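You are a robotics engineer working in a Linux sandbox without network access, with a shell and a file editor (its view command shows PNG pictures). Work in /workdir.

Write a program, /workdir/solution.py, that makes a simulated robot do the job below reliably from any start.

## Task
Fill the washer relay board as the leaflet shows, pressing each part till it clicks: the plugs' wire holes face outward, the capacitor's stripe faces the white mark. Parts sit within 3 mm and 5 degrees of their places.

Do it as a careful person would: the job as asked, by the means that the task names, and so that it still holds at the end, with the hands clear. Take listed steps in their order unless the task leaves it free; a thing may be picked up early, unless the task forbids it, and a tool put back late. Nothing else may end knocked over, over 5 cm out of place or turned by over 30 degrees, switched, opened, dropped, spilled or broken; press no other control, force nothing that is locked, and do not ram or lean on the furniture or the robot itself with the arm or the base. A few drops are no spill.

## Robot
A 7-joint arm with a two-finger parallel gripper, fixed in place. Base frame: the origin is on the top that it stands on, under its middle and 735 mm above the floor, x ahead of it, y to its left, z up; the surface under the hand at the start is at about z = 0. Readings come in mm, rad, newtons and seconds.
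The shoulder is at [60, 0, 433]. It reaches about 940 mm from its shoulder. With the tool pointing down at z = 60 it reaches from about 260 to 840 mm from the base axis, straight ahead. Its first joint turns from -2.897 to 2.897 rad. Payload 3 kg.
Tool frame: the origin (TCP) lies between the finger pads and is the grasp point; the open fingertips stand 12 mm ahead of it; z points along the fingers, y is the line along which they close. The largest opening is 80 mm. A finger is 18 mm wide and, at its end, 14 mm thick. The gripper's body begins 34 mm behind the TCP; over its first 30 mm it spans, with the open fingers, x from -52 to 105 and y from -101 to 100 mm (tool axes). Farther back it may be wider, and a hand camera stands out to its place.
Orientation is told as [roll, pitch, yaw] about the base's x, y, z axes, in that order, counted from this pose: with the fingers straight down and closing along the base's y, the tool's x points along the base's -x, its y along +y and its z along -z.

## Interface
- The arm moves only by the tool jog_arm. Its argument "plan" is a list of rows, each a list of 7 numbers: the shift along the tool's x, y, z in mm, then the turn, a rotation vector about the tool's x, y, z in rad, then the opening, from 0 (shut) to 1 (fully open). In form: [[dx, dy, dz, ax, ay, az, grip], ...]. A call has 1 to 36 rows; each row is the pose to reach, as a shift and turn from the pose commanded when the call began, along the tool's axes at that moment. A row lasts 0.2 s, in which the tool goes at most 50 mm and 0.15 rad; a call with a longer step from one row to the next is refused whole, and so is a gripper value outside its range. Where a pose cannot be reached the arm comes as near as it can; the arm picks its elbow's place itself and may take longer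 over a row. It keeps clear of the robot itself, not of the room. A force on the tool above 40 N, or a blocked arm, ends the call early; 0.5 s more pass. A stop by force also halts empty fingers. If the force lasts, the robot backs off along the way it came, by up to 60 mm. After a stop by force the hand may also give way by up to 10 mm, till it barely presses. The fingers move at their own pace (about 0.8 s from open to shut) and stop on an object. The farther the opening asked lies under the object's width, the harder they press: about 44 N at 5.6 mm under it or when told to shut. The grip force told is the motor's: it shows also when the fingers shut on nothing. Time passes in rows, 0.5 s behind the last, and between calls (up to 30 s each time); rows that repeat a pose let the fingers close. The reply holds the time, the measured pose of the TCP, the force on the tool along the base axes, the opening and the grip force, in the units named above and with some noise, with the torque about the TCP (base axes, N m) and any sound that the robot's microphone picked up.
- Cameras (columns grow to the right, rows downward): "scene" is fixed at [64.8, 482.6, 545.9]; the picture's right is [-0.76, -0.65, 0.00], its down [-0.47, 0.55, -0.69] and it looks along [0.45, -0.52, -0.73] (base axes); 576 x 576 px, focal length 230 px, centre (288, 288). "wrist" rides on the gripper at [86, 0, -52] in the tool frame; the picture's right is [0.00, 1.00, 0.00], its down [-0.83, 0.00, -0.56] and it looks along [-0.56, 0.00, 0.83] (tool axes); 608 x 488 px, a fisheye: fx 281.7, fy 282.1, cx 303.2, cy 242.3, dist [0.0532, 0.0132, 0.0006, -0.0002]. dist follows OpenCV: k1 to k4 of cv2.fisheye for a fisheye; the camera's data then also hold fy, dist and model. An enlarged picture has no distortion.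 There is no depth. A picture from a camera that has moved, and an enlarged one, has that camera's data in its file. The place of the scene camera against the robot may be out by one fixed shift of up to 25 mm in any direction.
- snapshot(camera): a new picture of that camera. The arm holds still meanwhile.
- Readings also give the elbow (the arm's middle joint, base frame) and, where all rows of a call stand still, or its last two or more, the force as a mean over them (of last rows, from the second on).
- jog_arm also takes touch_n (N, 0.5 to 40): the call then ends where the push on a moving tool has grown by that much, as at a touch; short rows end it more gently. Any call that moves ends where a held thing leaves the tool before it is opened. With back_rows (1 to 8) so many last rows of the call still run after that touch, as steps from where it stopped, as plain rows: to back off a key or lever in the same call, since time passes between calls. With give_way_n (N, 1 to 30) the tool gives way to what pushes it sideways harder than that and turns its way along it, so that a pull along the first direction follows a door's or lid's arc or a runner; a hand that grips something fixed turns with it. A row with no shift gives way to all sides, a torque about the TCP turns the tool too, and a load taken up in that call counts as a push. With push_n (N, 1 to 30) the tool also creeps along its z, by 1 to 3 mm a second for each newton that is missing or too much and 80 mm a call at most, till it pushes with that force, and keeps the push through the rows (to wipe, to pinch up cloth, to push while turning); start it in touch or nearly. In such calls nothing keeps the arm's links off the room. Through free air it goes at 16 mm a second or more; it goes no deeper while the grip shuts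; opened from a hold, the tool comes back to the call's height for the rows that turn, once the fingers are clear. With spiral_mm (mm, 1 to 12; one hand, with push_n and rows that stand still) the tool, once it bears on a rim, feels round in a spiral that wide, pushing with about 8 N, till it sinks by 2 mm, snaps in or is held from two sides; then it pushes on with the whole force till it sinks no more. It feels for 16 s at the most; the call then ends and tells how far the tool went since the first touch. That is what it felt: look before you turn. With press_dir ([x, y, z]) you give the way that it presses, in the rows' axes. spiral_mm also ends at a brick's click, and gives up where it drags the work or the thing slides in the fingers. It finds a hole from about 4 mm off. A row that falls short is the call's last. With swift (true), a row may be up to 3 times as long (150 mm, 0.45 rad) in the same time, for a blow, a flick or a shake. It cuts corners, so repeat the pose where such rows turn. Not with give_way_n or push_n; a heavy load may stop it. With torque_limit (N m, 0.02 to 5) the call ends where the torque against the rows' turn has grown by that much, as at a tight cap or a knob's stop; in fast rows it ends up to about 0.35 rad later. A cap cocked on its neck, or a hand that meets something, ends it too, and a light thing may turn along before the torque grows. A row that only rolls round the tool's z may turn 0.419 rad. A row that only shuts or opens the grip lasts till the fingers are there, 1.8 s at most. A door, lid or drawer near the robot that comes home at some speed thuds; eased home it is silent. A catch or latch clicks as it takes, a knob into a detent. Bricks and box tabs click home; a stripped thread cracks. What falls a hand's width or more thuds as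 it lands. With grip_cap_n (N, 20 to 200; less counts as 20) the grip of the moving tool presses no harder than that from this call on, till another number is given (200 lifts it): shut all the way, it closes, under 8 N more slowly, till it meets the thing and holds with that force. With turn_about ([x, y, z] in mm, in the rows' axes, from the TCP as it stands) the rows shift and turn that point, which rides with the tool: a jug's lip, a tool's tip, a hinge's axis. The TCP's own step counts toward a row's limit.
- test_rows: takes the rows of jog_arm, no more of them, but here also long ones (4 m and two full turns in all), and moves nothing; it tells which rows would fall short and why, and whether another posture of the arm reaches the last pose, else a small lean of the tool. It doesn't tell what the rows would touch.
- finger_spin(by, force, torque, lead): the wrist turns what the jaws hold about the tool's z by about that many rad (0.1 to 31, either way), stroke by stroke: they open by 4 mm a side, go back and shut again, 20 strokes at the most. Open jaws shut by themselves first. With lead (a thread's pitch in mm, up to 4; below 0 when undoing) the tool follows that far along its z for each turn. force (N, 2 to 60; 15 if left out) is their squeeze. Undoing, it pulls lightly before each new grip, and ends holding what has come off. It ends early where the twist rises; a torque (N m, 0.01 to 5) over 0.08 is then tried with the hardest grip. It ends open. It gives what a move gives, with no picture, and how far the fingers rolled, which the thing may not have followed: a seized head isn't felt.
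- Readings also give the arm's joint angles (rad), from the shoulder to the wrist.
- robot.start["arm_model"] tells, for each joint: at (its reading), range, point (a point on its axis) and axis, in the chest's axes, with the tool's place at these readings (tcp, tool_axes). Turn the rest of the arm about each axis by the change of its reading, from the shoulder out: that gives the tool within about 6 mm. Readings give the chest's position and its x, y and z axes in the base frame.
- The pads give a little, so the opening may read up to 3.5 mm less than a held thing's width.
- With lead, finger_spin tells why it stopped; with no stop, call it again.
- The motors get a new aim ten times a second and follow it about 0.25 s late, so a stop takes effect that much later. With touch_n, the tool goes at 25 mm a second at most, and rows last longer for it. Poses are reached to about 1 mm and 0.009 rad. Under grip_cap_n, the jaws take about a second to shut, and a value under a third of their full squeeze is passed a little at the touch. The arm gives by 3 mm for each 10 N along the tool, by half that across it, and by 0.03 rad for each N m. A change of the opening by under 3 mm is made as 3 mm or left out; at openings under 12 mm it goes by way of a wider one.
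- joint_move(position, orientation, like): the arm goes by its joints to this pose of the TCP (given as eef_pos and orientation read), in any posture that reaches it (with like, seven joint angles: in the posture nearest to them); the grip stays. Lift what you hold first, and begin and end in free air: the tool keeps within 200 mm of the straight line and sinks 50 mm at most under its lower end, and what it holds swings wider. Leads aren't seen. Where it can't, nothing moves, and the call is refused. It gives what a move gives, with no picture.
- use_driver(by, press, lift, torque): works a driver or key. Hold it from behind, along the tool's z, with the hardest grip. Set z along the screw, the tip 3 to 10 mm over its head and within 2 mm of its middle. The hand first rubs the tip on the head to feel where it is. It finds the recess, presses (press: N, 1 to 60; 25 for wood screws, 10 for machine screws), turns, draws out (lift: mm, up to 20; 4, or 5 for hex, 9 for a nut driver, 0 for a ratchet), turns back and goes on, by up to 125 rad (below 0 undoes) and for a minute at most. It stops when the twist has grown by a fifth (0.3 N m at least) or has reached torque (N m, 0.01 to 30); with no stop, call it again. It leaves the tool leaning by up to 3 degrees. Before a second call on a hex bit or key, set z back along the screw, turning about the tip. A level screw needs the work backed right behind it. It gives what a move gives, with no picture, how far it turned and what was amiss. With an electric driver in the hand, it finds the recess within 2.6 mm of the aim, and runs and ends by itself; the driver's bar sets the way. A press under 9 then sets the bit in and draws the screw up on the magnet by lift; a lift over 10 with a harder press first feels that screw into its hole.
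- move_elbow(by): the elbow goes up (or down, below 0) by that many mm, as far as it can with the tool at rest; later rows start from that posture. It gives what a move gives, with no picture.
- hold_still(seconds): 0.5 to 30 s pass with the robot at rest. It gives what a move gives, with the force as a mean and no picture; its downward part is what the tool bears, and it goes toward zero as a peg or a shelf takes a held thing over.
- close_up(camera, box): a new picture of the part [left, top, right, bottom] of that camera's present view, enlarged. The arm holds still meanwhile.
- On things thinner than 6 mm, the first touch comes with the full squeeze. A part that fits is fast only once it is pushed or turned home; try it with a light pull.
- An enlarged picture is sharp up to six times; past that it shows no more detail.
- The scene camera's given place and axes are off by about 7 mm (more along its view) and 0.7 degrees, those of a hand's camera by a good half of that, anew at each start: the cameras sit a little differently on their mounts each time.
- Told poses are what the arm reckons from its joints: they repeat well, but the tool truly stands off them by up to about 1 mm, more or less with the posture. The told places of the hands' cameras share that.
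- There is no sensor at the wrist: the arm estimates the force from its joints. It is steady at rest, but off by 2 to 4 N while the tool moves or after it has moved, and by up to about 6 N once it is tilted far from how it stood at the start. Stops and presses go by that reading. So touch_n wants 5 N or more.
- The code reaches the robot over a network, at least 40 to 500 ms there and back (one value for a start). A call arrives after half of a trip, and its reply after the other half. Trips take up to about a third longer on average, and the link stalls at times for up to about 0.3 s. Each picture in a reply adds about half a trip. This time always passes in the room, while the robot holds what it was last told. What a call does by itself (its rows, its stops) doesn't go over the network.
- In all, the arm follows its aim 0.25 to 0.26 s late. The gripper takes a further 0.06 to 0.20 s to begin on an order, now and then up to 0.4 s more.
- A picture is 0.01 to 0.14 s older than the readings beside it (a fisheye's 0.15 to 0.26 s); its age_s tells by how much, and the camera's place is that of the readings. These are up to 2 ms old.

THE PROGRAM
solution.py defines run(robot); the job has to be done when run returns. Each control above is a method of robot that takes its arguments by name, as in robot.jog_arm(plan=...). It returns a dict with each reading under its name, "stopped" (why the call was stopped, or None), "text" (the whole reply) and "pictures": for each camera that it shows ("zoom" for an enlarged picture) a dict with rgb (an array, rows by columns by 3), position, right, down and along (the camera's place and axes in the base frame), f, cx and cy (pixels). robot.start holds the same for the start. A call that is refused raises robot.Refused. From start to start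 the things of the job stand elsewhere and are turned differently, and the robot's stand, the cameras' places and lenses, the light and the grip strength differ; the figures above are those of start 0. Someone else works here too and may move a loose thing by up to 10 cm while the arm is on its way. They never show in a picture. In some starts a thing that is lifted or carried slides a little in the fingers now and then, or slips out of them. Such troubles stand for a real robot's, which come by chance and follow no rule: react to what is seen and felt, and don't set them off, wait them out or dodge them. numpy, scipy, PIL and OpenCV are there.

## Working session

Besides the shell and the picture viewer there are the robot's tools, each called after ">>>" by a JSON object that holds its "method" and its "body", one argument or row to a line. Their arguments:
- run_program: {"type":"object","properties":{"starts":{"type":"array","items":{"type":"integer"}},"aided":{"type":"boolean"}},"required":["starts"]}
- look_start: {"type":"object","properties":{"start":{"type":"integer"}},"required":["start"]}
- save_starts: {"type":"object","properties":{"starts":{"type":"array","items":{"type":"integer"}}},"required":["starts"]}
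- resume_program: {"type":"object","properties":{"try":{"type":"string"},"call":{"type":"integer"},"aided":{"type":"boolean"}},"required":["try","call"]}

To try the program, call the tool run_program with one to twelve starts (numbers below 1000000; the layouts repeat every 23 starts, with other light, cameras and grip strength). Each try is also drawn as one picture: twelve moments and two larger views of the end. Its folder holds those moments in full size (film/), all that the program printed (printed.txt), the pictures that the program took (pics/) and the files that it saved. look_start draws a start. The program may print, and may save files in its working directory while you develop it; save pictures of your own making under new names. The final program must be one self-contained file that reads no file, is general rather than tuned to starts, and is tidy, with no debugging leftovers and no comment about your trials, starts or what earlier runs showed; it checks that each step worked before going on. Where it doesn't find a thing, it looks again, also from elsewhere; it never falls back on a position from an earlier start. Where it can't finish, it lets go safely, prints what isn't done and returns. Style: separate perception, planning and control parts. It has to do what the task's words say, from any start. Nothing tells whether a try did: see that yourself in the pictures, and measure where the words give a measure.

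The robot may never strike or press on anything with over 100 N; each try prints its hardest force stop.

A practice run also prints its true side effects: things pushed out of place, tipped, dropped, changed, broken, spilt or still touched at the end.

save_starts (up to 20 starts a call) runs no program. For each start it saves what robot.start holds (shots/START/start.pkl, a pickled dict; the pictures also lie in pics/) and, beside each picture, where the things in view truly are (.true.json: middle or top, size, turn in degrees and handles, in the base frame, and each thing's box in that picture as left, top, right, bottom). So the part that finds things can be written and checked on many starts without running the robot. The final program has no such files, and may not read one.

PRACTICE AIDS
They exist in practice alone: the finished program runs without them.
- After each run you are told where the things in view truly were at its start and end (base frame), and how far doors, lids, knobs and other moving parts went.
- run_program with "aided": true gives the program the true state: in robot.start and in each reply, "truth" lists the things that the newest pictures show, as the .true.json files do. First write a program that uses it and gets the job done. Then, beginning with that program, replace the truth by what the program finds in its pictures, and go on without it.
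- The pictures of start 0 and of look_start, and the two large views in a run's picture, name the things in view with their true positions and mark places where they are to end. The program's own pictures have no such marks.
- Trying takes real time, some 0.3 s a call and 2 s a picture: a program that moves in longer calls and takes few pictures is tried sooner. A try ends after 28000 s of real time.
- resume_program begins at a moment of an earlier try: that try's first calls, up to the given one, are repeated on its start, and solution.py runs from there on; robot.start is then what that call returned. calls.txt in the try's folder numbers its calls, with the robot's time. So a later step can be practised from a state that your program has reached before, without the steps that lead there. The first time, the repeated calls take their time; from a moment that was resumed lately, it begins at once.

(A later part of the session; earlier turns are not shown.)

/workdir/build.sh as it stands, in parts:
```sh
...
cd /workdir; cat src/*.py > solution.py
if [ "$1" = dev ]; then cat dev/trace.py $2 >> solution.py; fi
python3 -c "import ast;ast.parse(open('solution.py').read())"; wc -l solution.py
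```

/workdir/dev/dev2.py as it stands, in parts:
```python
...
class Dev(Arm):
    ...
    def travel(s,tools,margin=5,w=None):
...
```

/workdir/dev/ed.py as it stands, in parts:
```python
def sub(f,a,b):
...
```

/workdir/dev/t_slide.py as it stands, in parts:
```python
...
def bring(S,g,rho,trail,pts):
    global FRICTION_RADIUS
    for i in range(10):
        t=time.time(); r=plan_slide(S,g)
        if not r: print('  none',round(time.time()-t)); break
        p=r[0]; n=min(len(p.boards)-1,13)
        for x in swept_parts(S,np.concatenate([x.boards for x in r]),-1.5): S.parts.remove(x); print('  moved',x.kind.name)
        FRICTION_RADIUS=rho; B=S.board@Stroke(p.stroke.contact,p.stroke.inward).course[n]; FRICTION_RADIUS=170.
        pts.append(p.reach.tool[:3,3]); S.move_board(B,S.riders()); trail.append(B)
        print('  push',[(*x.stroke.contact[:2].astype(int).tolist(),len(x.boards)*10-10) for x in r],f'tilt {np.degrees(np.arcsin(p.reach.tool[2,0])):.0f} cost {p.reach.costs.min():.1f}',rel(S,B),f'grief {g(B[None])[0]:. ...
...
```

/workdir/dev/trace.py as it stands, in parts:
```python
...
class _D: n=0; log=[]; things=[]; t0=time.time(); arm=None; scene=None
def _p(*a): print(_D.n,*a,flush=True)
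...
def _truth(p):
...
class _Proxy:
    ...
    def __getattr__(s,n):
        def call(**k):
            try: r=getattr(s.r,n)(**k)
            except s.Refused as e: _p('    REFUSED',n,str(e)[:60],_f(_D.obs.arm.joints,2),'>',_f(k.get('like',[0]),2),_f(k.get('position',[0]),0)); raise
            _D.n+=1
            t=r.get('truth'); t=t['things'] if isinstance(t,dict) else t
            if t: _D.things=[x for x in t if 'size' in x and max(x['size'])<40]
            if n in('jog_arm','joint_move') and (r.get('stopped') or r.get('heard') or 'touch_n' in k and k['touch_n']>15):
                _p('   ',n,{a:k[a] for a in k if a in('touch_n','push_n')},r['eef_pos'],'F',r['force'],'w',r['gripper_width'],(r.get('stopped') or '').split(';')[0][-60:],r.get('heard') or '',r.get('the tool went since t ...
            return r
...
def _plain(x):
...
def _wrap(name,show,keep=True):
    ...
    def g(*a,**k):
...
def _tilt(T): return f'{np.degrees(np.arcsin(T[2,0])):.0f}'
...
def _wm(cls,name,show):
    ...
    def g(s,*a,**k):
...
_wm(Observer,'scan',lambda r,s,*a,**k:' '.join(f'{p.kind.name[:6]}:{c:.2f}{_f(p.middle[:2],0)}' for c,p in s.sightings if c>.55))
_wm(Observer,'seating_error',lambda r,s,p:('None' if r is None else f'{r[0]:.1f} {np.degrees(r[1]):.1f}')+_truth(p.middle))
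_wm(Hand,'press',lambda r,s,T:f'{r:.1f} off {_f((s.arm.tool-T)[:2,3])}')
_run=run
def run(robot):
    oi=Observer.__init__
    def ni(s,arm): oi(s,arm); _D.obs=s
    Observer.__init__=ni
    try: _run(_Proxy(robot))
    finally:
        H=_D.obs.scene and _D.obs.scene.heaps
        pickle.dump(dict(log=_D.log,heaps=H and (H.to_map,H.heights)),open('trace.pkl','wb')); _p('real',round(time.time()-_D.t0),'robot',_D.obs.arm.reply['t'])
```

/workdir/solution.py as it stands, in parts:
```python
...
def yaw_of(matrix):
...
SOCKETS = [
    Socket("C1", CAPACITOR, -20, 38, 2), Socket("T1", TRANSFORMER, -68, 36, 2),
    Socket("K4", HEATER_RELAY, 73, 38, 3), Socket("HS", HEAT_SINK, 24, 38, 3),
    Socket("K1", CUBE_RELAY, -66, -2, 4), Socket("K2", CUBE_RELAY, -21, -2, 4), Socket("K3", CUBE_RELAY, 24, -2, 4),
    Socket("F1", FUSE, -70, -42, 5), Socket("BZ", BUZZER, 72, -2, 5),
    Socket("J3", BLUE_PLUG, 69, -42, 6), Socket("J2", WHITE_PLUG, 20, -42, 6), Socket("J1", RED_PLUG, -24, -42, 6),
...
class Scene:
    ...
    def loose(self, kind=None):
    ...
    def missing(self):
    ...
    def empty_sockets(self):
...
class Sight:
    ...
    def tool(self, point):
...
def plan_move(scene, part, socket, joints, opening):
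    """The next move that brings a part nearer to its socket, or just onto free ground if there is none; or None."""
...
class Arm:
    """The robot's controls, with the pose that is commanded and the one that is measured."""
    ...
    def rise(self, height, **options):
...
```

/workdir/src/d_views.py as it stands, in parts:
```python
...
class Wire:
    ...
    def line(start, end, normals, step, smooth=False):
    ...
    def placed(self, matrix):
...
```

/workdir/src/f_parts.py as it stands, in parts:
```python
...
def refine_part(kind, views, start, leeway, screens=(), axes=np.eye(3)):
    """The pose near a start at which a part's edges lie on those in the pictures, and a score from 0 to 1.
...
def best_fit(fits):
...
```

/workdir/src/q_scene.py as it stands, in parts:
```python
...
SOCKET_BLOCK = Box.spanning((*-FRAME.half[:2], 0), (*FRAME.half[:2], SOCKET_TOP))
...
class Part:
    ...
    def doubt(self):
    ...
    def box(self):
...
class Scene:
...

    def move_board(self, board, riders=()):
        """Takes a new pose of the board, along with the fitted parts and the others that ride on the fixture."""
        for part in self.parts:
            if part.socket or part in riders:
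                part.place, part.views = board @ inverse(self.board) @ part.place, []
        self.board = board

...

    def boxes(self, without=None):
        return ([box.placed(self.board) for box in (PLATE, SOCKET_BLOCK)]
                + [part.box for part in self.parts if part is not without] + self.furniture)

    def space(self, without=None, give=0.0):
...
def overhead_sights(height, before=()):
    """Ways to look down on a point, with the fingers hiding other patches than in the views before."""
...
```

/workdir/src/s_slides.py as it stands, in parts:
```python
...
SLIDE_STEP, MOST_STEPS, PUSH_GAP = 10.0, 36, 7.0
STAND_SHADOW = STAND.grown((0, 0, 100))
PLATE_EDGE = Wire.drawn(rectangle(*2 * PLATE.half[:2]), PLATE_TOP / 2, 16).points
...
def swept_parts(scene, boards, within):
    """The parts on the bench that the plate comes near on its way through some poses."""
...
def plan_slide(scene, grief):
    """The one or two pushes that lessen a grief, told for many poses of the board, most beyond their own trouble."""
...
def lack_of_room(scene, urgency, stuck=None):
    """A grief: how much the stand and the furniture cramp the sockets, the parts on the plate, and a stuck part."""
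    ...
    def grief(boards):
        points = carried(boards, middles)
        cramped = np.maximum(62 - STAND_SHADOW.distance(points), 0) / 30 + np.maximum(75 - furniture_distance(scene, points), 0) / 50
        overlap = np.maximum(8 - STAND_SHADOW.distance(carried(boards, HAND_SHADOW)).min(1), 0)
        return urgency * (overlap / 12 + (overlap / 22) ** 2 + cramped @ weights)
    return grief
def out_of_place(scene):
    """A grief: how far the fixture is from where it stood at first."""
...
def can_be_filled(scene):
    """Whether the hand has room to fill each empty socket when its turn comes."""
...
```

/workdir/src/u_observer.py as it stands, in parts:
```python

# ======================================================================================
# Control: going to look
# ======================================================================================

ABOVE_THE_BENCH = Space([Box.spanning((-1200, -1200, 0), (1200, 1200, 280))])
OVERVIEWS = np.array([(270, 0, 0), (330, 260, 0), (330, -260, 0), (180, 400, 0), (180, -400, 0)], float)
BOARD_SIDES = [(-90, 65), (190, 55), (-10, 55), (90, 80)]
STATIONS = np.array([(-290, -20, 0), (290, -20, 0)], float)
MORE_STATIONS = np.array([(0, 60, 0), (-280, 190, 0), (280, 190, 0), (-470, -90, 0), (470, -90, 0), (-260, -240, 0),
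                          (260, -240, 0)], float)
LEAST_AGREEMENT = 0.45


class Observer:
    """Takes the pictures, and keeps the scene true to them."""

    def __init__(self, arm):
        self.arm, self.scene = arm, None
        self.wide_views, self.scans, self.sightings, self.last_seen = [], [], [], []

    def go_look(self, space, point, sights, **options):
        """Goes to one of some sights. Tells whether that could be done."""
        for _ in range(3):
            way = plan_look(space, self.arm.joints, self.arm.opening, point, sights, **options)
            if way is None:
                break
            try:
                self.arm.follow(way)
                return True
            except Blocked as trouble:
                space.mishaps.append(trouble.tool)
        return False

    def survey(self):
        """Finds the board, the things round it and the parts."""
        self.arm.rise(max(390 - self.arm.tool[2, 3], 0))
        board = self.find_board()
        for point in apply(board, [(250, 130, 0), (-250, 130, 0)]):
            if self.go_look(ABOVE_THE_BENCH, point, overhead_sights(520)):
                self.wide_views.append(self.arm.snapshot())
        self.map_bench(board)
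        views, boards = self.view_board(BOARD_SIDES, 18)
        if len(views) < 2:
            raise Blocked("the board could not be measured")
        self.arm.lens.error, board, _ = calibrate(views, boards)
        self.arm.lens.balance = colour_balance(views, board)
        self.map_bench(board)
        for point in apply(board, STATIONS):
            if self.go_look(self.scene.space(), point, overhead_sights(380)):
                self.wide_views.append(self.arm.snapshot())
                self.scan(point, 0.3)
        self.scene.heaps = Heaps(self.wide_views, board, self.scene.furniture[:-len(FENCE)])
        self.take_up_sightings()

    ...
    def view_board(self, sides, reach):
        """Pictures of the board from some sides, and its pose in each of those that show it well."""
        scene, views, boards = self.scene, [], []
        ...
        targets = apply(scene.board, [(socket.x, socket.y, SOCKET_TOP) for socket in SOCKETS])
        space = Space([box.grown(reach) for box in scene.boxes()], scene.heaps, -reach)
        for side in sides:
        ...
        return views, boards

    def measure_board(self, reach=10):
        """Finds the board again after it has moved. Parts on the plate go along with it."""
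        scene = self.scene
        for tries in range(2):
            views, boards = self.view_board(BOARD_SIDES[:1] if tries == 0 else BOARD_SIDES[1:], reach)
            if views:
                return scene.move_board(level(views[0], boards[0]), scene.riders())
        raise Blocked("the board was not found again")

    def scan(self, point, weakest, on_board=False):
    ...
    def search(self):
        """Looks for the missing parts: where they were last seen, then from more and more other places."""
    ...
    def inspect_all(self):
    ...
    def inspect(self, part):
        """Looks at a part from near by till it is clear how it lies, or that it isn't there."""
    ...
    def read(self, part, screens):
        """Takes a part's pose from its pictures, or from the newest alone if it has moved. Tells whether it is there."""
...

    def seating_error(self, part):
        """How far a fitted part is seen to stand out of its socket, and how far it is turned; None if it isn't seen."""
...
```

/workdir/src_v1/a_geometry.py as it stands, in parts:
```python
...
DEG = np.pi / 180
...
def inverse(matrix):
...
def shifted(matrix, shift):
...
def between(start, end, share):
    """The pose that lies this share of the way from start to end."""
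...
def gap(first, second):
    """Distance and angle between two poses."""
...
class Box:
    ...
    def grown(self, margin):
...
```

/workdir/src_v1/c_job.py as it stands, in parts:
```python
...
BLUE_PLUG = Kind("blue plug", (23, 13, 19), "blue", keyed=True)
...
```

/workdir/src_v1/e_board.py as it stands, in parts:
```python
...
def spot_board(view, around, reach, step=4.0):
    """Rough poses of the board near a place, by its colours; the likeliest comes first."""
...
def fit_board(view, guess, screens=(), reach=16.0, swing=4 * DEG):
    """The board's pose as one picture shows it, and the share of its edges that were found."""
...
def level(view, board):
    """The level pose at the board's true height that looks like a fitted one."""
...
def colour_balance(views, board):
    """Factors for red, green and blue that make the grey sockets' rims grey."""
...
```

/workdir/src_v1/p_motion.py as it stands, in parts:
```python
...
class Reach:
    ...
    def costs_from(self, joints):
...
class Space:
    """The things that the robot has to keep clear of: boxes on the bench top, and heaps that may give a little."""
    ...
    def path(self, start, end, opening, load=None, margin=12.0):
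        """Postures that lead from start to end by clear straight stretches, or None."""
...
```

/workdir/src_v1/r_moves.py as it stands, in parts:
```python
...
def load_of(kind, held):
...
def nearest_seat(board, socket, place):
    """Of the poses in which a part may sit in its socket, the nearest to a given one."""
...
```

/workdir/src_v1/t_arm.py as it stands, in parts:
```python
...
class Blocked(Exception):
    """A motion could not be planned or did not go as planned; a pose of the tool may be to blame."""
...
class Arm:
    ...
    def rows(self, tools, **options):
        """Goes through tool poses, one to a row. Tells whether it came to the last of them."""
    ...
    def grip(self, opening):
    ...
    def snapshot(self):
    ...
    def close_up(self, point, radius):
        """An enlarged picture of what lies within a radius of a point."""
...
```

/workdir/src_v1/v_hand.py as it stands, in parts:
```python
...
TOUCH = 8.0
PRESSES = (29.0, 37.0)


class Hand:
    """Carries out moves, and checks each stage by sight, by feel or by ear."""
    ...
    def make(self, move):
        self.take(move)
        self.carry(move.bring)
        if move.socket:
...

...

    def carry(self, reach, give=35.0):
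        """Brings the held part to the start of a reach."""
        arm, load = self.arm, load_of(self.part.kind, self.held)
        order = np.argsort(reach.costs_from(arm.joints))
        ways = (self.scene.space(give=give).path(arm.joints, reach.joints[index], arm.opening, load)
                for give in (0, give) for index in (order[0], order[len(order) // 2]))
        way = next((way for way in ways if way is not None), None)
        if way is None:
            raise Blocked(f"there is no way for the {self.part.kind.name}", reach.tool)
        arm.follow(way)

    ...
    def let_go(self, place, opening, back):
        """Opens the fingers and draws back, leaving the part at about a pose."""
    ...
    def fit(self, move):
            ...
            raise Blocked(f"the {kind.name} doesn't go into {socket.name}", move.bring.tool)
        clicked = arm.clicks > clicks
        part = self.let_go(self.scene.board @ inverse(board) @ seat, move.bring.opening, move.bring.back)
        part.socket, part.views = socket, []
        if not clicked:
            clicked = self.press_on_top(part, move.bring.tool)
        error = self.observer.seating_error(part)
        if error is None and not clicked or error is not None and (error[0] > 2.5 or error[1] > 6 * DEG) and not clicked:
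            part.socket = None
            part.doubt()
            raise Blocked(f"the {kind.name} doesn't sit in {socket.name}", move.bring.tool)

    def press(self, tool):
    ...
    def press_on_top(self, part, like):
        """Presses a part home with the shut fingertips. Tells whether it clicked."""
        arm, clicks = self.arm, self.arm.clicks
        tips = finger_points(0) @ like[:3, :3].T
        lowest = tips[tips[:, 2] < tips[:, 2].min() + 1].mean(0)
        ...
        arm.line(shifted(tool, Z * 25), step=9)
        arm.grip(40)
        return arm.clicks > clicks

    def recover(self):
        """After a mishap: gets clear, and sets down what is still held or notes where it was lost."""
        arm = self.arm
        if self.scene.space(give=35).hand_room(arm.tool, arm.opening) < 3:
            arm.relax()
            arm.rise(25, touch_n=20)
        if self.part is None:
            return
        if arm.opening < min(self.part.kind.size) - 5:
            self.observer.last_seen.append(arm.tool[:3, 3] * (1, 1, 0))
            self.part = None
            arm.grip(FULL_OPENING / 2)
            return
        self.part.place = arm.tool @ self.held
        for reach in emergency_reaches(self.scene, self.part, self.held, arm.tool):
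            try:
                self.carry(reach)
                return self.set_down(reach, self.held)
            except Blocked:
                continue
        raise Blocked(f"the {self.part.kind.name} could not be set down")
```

```bash
cd /workdir && export OMP_NUM_THREADS=1 OPENBLAS_NUM_THREADS=1 && python3 - <<'E'
exec(open('dev/ed.py').read())
sub('s_slides.py','STAND.grown((0, 0, 100))','STAND.grown((0, 0, 300))')
sub('s_slides.py','overlap / 12 + (overlap / 22) ** 2','overlap / 8')
# observer
sub('u_observer.py','''    def measure_board(self, reach=10):
        """Finds the board again after it has moved. Parts on the plate go along with it."""
        scene = self.scene
        for tries in range(2):
            views, boards = self.view_board(BOARD_SIDES[:1] if tries == 0 else BOARD_SIDES[1:], reach)
            if views:
                return scene.move_board(level(views[0], boards[0]), scene.riders())
        raise Blocked("the board was not found again")
''','''    def measure_board(self):
        """Finds the board again after it may have moved. Parts on the plate go along with it."""
        scene = self.scene
        for side in BOARD_SIDES[:3]:
            views, boards = self.view_board([side], 24)
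            if views:
                return scene.move_board(level(views[0], boards[0]))
        middle = scene.board[:3, 3]
        if self.go_look(scene.space(), middle, overhead_sights(430)):
            board = self.recognise_board(middle, 170)
            if board is not None:
                return scene.move_board(board)
        raise Blocked("the board was not found again")
''')
sub('u_observer.py','''                self.wide_views.append(self.arm.snapshot())
                for guess in spot_board(self.wide_views[-1], point, 480):
                    view = self.arm.close_up(guess[:3, 3], 150)
                    board, agreement = fit_board(view, guess)
                    if agreement > LEAST_AGREEMENT:
                        self.arm.lens.balance = colour_balance([view], board)
                        return level(view, board)
        raise Blocked("the board was not found")
''','''                board = self.recognise_board(point, 480)
                if board is not None:
                    return board
        raise Blocked("the board was not found")

    def recognise_board(self, point, reach):
        """The board's rough pose, if it is seen from here within reach of a point."""
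        self.wide_views.append(self.arm.snapshot())
        for guess in spot_board(self.wide_views[-1], point, reach):
            view = self.arm.close_up(guess[:3, 3], 150)
            board, agreement = fit_board(view, guess, self.scene.fitted_boxes(guess) if self.scene else ())
            if agreement > LEAST_AGREEMENT:
                if not self.scene:
                    self.arm.lens.balance = colour_balance([view], board)
                return level(view, board)
        return None
''')
sub('u_observer.py','''        space = Space([box.grown(reach) for box in scene.boxes()], scene.heaps, -reach)''','''        space = Space([box.grown(reach) for box in scene.boxes()], scene.heaps, -reach, scene.mishaps)''')
sub('q_scene.py','''    def move_board(self, board, riders=()):
        """Takes a new pose of the board, along with the fitted parts and the others that ride on the fixture."""
        for part''','''    def move_board(self, board):
        """Takes a new pose of the board, along with the fitted parts and the others that ride on the fixture."""
        riders = self.riders()
        for part''')
sub('q_scene.py','''    def boxes(self, without=None):''','''    def fitted_boxes(self, board):
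        return [part.kind.box.placed(board @ part.socket.seat) for part in self.parts if part.socket]

    def boxes(self, without=None):''')
sub('/workdir/dev/t_slide.py','S.move_board(B,S.riders())','S.move_board(B)')
# hand
sub('v_hand.py','''        clicked = arm.clicks > clicks
        part = self.let_go(self.scene.board @ inverse(board) @ seat, move.bring.opening, move.bring.back)
        part.socket, part.views = socket, []
        if not clicked:
            clicked = self.press_on_top(part, move.bring.tool)
        error = self.observer.seating_error(part)
        if error is None and not clicked or error is not None and (error[0] > 2.5 or error[1] > 6 * DEG) and not clicked:
            part.socket = None
            part.doubt()
            raise Blocked(f"the {kind.name} doesn't sit in {socket.name}", move.bring.tool)
''','''        part = self.let_go(self.scene.board @ inverse(board) @ seat, move.bring.opening, move.bring.back)
        if arm.clicks == clicks:
            self.press_on_top(part, move.bring.tool)
        if not (arm.clicks > clicks and self.observer.sees_seated(part)) and not self.observer.finds_seated(part, socket):
            raise Blocked(f"the {kind.name} doesn't sit in {socket.name}")
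        part.socket, part.views = socket, []
''')
sub('v_hand.py','''        """Presses a part home with the shut fingertips. Tells whether it clicked."""
        arm, clicks = self.arm, self.arm.clicks
''','''        """Presses a part home with the shut fingertips."""
        arm = self.arm
''')
sub('v_hand.py','''        arm.grip(40)
        return arm.clicks > clicks
''','''        arm.grip(40)

    def push(self, push):
        """Pushes the fixture along the first stretch of a stroke, and looks where it has gone."""
        arm, scene, reach, boards = self.arm, self.scene, push.reach, push.boards[:LONGEST_PUSH + 1]
        arm.grip(0)
        self.travel(reach)
        if not arm.line(reach.tool, step=5, touch_n=TOUCH + 1):
            arm.line(reach.start, step=10)
            raise Blocked("the fingers met something on their way to the plate's edge", reach.tool)
        for part in swept_parts(scene, boards, 4):
            part.doubt()
        tools = boards @ shifted(push.tool, push.stroke.inward * ARM_GIVE)
        through = arm.rows(list(tools), touch_n=PRESSES[-1])
        reached = np.argmin([gap(tool, arm.tool)[0] for tool in tools])
        scene.move_board(boards[reached])
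        back = shifted(arm.tool, scene.board[:3, :3] @ push.stroke.inward * -PUSH_GAP)
        arm.rows([between(back, shifted(back, reach.back), share) for share in np.linspace(0, 1, 5)])
        self.observer.measure_board()
        if not through:
            raise Blocked("the fixture doesn't slide", reach.tool)
''')
sub('v_hand.py','''    def carry(self, reach, give=35.0):
        """Brings the held part to the start of a reach."""
        arm, load = self.arm, load_of(self.part.kind, self.held)
        order = np.argsort(reach.costs_from(arm.joints))
        ways = (self.scene.space(give=give).path(arm.joints, reach.joints[index], arm.opening, load)
                for give in (0, give) for index in (order[0], order[len(order) // 2]))
        way = next((way for way in ways if way is not None), None)
        if way is None:
            raise Blocked(f"there is no way for the {self.part.kind.name}", reach.tool)
''','''    def travel(self, reach):
        """Goes to the start of a reach, with the part that is held."""
        arm, load = self.arm, self.part and load_of(self.part.kind, self.held)
        order = np.argsort(reach.costs_from(arm.joints))
        ways = (self.scene.space(give=give).path(arm.joints, reach.joints[index], arm.opening, load)
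                for give in (0, 35) for index in (order[0], order[len(order) // 2]))
        way = next((way for way in ways if way is not None), None)
        if way is None:
            raise Blocked("there is no clear way", reach.tool)
''')
sub('v_hand.py','self.carry(move.bring)','self.travel(move.bring)')
sub('v_hand.py','self.carry(reach)','self.travel(reach)')
sub('v_hand.py','PRESSES = (29.0, 37.0)\n','PRESSES = (29.0, 37.0)\nLONGEST_PUSH, ARM_GIVE = 13, 2.5\n')
s=open('src/u_observer.py').read()
i=s.index('    def seating_error')
s=s[:i]+'''    def sees_seated(self, part):
        """Whether a part that has just been pressed home is seen where it belongs."""
        scene = self.scene
        view = self.arm.close_up(part.middle, 30)
        screens = scene.screens(part.middle, part) + [SOCKET_BLOCK.grown(-0.5).placed(scene.board)]
        starts = [shifted(part.place, Z * rise) for rise in (0, 2.5, 5)]
        place, score = best_fit(refine_part(part.kind, [view], start, (0.1, 0.1, 2, 0.02, 0.02, 0.02), screens) for start in starts)
        return score > 0.3

    def finds_seated(self, part, socket):
        """Looks at a part anew, and tells whether it sits in a socket the right way round."""
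        part.doubt()
        self.inspect(part)
        distance, angle = gap(part.place, nearest_seat(self.scene.board, socket, part.place))
        return part in self.scene.parts and part.sure and distance < 2 and angle < 5 * DEG
'''
open('src/u_observer.py','w').write(s)
E
grep -h "seating_error" runs/016*/printed.txt | cut -c1-120
```

```text
328 seating_error 0.2 0.5 | true can capac d(0.0 -0.8 0.0) tilt 0 yaw -178.0
352 seating_error 0.3 0.3 | true small tra d(0.3 -0.8 1.0) tilt 0 yaw -91.0
407 seating_error 0.9 0.2 | true heater re d(-0.6 -0.8 1.0) tilt 0 yaw -90.0
495 seating_error 0.2 0.4 | true heat sink d(-0.3 -0.8 -0.0) tilt 0 yaw 90.0
548 seating_error 0.1 0.4 | true cube rela d(0.3 -0.5 0.5) tilt 0 yaw -91.0
604 seating_error 0.2 0.2 | true cube rela d(0.0 -0.5 0.5) tilt 0 yaw -90.0
658 seating_error -0.4 0.2 | true cube rela d(-0.3 -0.5 0.5) tilt 0 yaw 90.0
714 seating_error 0.3 0.1 | true fuse carr d(0.3 -0.3 1.0) tilt 0 yaw -90.0
767 seating_error -0.5 0.1 | true round buz d(-0.6 -0.5 0.0) tilt 0 yaw 0.0
887 seating_error -0.2 0.5 | true blue term d(-0.5 -0.3 -0.5) tilt 0 yaw -90.0
974 seating_error 0.7 0.2 | true white ter d(-0.2 -0.3 -0.5) tilt 0 yaw -90.0
1056 seating_error -0.1 0.1 | true red termi d(0.0 -0.3 -0.5) tilt 0 yaw -90.0
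202 seating_error -0.6 0.5 | true can capac d(0.0 -1.2 0.0) tilt 0 yaw -180.0
226 seating_error 0.0 0.7 | true small tra d(0.2 -0.2 1.0) tilt 0 yaw 90.0
249 seating_error -0.3 0.7 | true heater re d(-0.3 -0.2 1.0) tilt 0 yaw 90.0
272 seating_error -0.4 0.5 | true heat sink d(-0.1 -0.2 0.0) tilt 0 yaw -90.0
294 seating_error 0.4 0.4 | true cube rela d(0.2 -0.0 0.5) tilt 0 yaw 90.0
316 seating_error 0.0 0.3 | true cube rela d(0.0 -0.0 0.5) tilt 0 yaw 90.0
370 seating_error -0.4 0.3 | true cube rela d(-0.1 -0.0 0.5) tilt 0 yaw -89.0
423 seating_error 0.1 0.2 | true fuse carr d(0.2 0.1 1.0) tilt 0 yaw 90.0
505 seating_error -0.4 0.2 | true round buz d(-0.3 -0.0 0.0) tilt 0 yaw -35.0
619 seating_error 0.3 0.5 | true blue term d(-0.3 -0.9 -0.5) tilt 0 yaw -90.0
670 seating_error -0.3 0.2 | true white ter d(-0.1 -0.9 -0.5) tilt 0 yaw -90.0
750 seating_error -0.4 0.1 | true red termi d(0.1 0.1 -0.5) tilt 0 yaw -90.0
```

```bash
cd /workdir && export OMP_NUM_THREADS=1 OPENBLAS_NUM_THREADS=1 && python3 - <<'E'
exec(open('dev/ed.py').read())
s=open('src/u_observer.py').read()
i=s.index('    def sees_seated'); j=s.index('    def finds_seated')
open('src/u_observer.py','w').write(s[:i]+s[j:])
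sub('v_hand.py','if not (arm.clicks > clicks and self.observer.sees_seated(part)) and not self.observer.finds_seated(part, socket):','if arm.clicks == clicks and not self.observer.finds_seated(part, socket):')
open('src/w_job.py','w').write('''

# ======================================================================================
# The job, step by step
# ======================================================================================

MOST_MOVES, MOST_PUSHES = 20, 10


class Fitter:
    """Fills the sockets in the leaflet's order, and leaves the bench as it was."""

    def __init__(self, arm):
        self.arm, self.observer = arm, Observer(arm)
        self.scene = self.hand = None
        self.unsettled = False

    def work(self):
        self.observer.survey()
        self.scene, self.hand = self.observer.scene, Hand(self.arm, self.observer)
        self.observer.search()
        for socket in SOCKETS:
            if not self.fill(socket):
                break
        self.attempt(self.slide, out_of_place(self.scene))
        self.attempt(self.hand.withdraw)

    def attempt(self, action, *arguments):
        """Does something, and gets clear if it goes wrong. Tells whether it went well."""
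        try:
            action(*arguments)
            return True
        except Blocked as trouble:
            print(f"Trouble: {trouble}.")
            self.scene.mishaps += [] if trouble.tool is None else [trouble.tool]
            self.unsettled = True
            self.hand.recover()
            return False

    def fill(self, socket):
        for count in range(MOST_MOVES):
            if count % 7 == 6 or not can_be_filled(self.scene):
                self.attempt(self.slide, lack_of_room(self.scene, 1 + count / 3))
            self.attempt(self.advance, socket)
            if socket not in self.scene.empty_sockets():
                return True
        return False

    def catch_up(self):
        """Makes sure of the board's place after a mishap, and of how the parts lie."""
        if self.unsettled:
            self.unsettled = False
            self.observer.measure_board()
        self.observer.inspect_all()

    def advance(self, socket):
        """Does the next thing that brings a socket nearer to being filled."""
        scene = self.scene
        self.catch_up()
        if socket.kind in scene.missing():
            self.observer.search()
        parts = sorted(scene.loose(socket.kind), key=lambda part: (not part.sure, not part.upright, -part.last_moved))
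        if not parts:
            raise Blocked(f"no {socket.kind.name} is found")
        if not any(self.move(part, socket) for part in parts):
            self.free(parts[0])

    def move(self, part, socket=None):
        """Brings a part a move nearer to a socket, or else onto free ground. Tells whether there was a way."""
        move = plan_move(self.scene, part, socket, self.arm.joints, self.arm.opening)
        if move:
            part.last_moved = self.arm.reply["t"]
            self.hand.make(move)
        return bool(move)

    def free(self, part):
        """Makes room round a part that the hand can't get at."""
        scene = self.scene
        if part in scene.riders() and STAND_SHADOW.distance(part.middle) < 55 and self.slide(lack_of_room(scene, 1, part)):
            return
        neighbours = [other for other in scene.loose() if other is not part and gap(other.place, part.place)[0] < 75]
        neighbours.sort(key=lambda other: gap(other.place, part.place)[0])
        if not any(self.move(other) for other in [*neighbours, part]):
            part.doubt()
            raise Blocked(f"there is no way to take the {part.kind.name}")

    def slide(self, grief):
        """Pushes the fixture as long as that lessens a grief, after clearing its way. Tells whether it was pushed."""
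        scene, pushed = self.scene, False
        for _ in range(MOST_PUSHES):
            self.catch_up()
            pushes = plan_slide(scene, grief)
            if not pushes:
                break
            scene.kept_free = list(np.concatenate([push.boards[::2] for push in pushes]))
            cleared = [part in scene.parts and self.attempt(self.clear_away, part) for part in swept_parts(scene, scene.kept_free, -1.5)]
            scene.kept_free = []
            pushes = plan_slide(scene, grief) if cleared else pushes
            pushed |= bool(pushes) and self.attempt(self.hand.push, pushes[0])
        return pushed

    def clear_away(self, part):
        self.move(part)
        self.catch_up()


def run(robot):
    fitter = Fitter(Arm(robot))
    try:
        fitter.work()
    except Blocked as trouble:
        print(f"Stopped: {trouble}.")
    empty = fitter.scene.empty_sockets() if fitter.scene else SOCKETS
    print("Not done: " + ", ".join(socket.name for socket in empty) if empty else "The board is filled.")
''')
sub('v_hand.py','''        raise Blocked(f"the {self.part.kind.name} could not be set down")
''','''        self.put_down_here()

    def put_down_here(self):
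        """Lowers the held part straight down till it touches something, and lets it go."""
        arm, start = self.arm, self.arm.aim
        arm.line(shifted(start, -Z * start[2, 3]), step=5, touch_n=TOUCH + 2)
        self.let_go(arm.tool @ self.held, arm.opening + 12, start[:3, 3] - arm.tool[:3, 3]).doubt()

    def withdraw(self):
        """Takes the hand up and away from the board."""
        if not self.observer.go_look(self.scene.space(), self.scene.board[:3, 3], overhead_sights(380)):
            self.arm.rise(60, touch_n=20)
''')
s=open('dev/trace.py').read()
i=s.index("_wm(Observer,'seating_error'"); j=s.index("_wm(Hand,'press'")
s=s[:i]+'''_wm(Observer,'finds_seated',lambda r,s,p,k:f'{r}'+_truth(p.middle))
def _rel(S): E=inverse(S.home)@S.board; return f'({E[0,3]:.0f},{E[1,3]:.0f},{np.degrees(yaw_of(E)):.1f})'
_wm(Observer,'measure_board',lambda r,s:'stroke-> '+_rel(s.scene))
def _sl(r,scene,g):
    _D.log.append((_D.n,'scene',dict(home=scene.home,board=scene.board,furniture=_plain(scene.furniture),parts=_plain(scene.parts),failed=list(scene.mishaps),kept=list(scene.kept_free),part=0,socket=None,q=None,w=0),None))
    return f'{[(*x.stroke.contact[:2].astype(int).tolist(),len(x.boards)*10-10,_tilt(x.reach.tool)) for x in r]} grief {g(scene.board[None])[0]:.1f}'
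_wrap('plan_slide',_sl,False)
'''+s[j:]
s=s.replace("or 'touch_n' in k and k['touch_n']>15)","or 'touch_n' in k and k['touch_n']>15)").replace("_p('real',round(time.time()-_D.t0),'robot',_D.obs.arm.reply['t'])","_p('real',round(time.time()-_D.t0),'cpu',round(time.process_time()),'robot',_D.obs.arm.reply['t'],'MB',__import__('resource').getrusage(0).ru_maxrss//1024)")
open('dev/trace.py','w').write(s)
E
sed -n '/def recover/,$p' src/v_hand.py; ./build.sh dev; python3 -m pyflakes solution.py 2>&1 | head
```

```text
    def recover(self):
        """After a mishap: gets clear, and sets down what is still held or notes where it was lost."""
        arm = self.arm
        if self.scene.space(give=35).hand_room(arm.tool, arm.opening) < 3:
            arm.relax()
            arm.rise(25, touch_n=20)
        if self.part is None:
            return
        if arm.opening < min(self.part.kind.size) - 5:
            self.observer.last_seen.append(arm.tool[:3, 3] * (1, 1, 0))
            self.part = None
            arm.grip(FULL_OPENING / 2)
            return
        self.part.place = arm.tool @ self.held
        for reach in emergency_reaches(self.scene, self.part, self.held, arm.tool):
            try:
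                self.travel(reach)
                return self.set_down(reach, self.held)
            except Blocked:
                continue
        self.put_down_here()

    def put_down_here(self):
        """Lowers the held part straight down till it touches something, and lets it go."""
        arm, start = self.arm, self.arm.aim
        arm.line(shifted(start, -Z * start[2, 3]), step=5, touch_n=TOUCH + 2)
        self.let_go(arm.tool @ self.held, arm.opening + 12, start[:3, 3] - arm.tool[:3, 3]).doubt()

    def withdraw(self):
        """Takes the hand up and away from the board."""
        if not self.observer.go_look(self.scene.space(), self.scene.board[:3, 3], overhead_sights(380)):
            self.arm.rise(60, touch_n=20)
2812 solution.py
python3.13: No module named pyflakes
```

```bash
cd /workdir && python3 - <<'E'
exec(open('dev/ed.py').read())
sub('w_job.py','''        """Does something, and gets clear if it goes wrong. Tells whether it went well."""
        try:
            action(*arguments)
            return True
''','''        """Does something and gives its result, or gets clear and gives None if it goes wrong."""
        try:
            return action(*arguments)
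''')
sub('w_job.py','''            self.hand.recover()
            return False
''','''            self.hand.recover()
            return None
''')
s=open('src/w_job.py').read()
i=s.index('            scene.kept_free = list('); j=s.index('def run(')
s=s[:i]+'''            scene.kept_free = list(np.concatenate([push.boards[::2] for push in pushes]))
            cleared = [self.attempt(self.move, part) for part in swept_parts(scene, scene.kept_free, -1.5)]
            scene.kept_free = []
            if not any(cleared):
                self.attempt(self.hand.push, pushes[0])
                pushed = True
        return pushed


'''+s[j:]
s=s.replace('MOST_MOVES, MOST_PUSHES = 20, 10','MOST_MOVES, MOST_PUSHES = 20, 14')
open('src/w_job.py','w').write(s)
open('/tmp/x_slide.py','w').write('''
def _work(self):
    self.observer.survey()
    self.scene, self.hand = self.observer.scene, Hand(self.arm, self.observer)
    _p('missing',[k.name for k in self.scene.missing()])
    self.observer.search()
    stuck=self.scene.loose(BLUE_PLUG)[0] if can_be_filled(self.scene) else None
    self.attempt(self.slide, lack_of_room(self.scene, 1, stuck))
    _p('slide done',can_be_filled(self.scene))
    for p in self.scene.loose(): p.doubt()
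    self.catch_up()
    self.attempt(self.slide, out_of_place(self.scene))
    self.attempt(self.hand.withdraw)
Fitter.work=_work
''')
E
./build.sh dev /tmp/x_slide.py
```

```text
2822 solution.py
```

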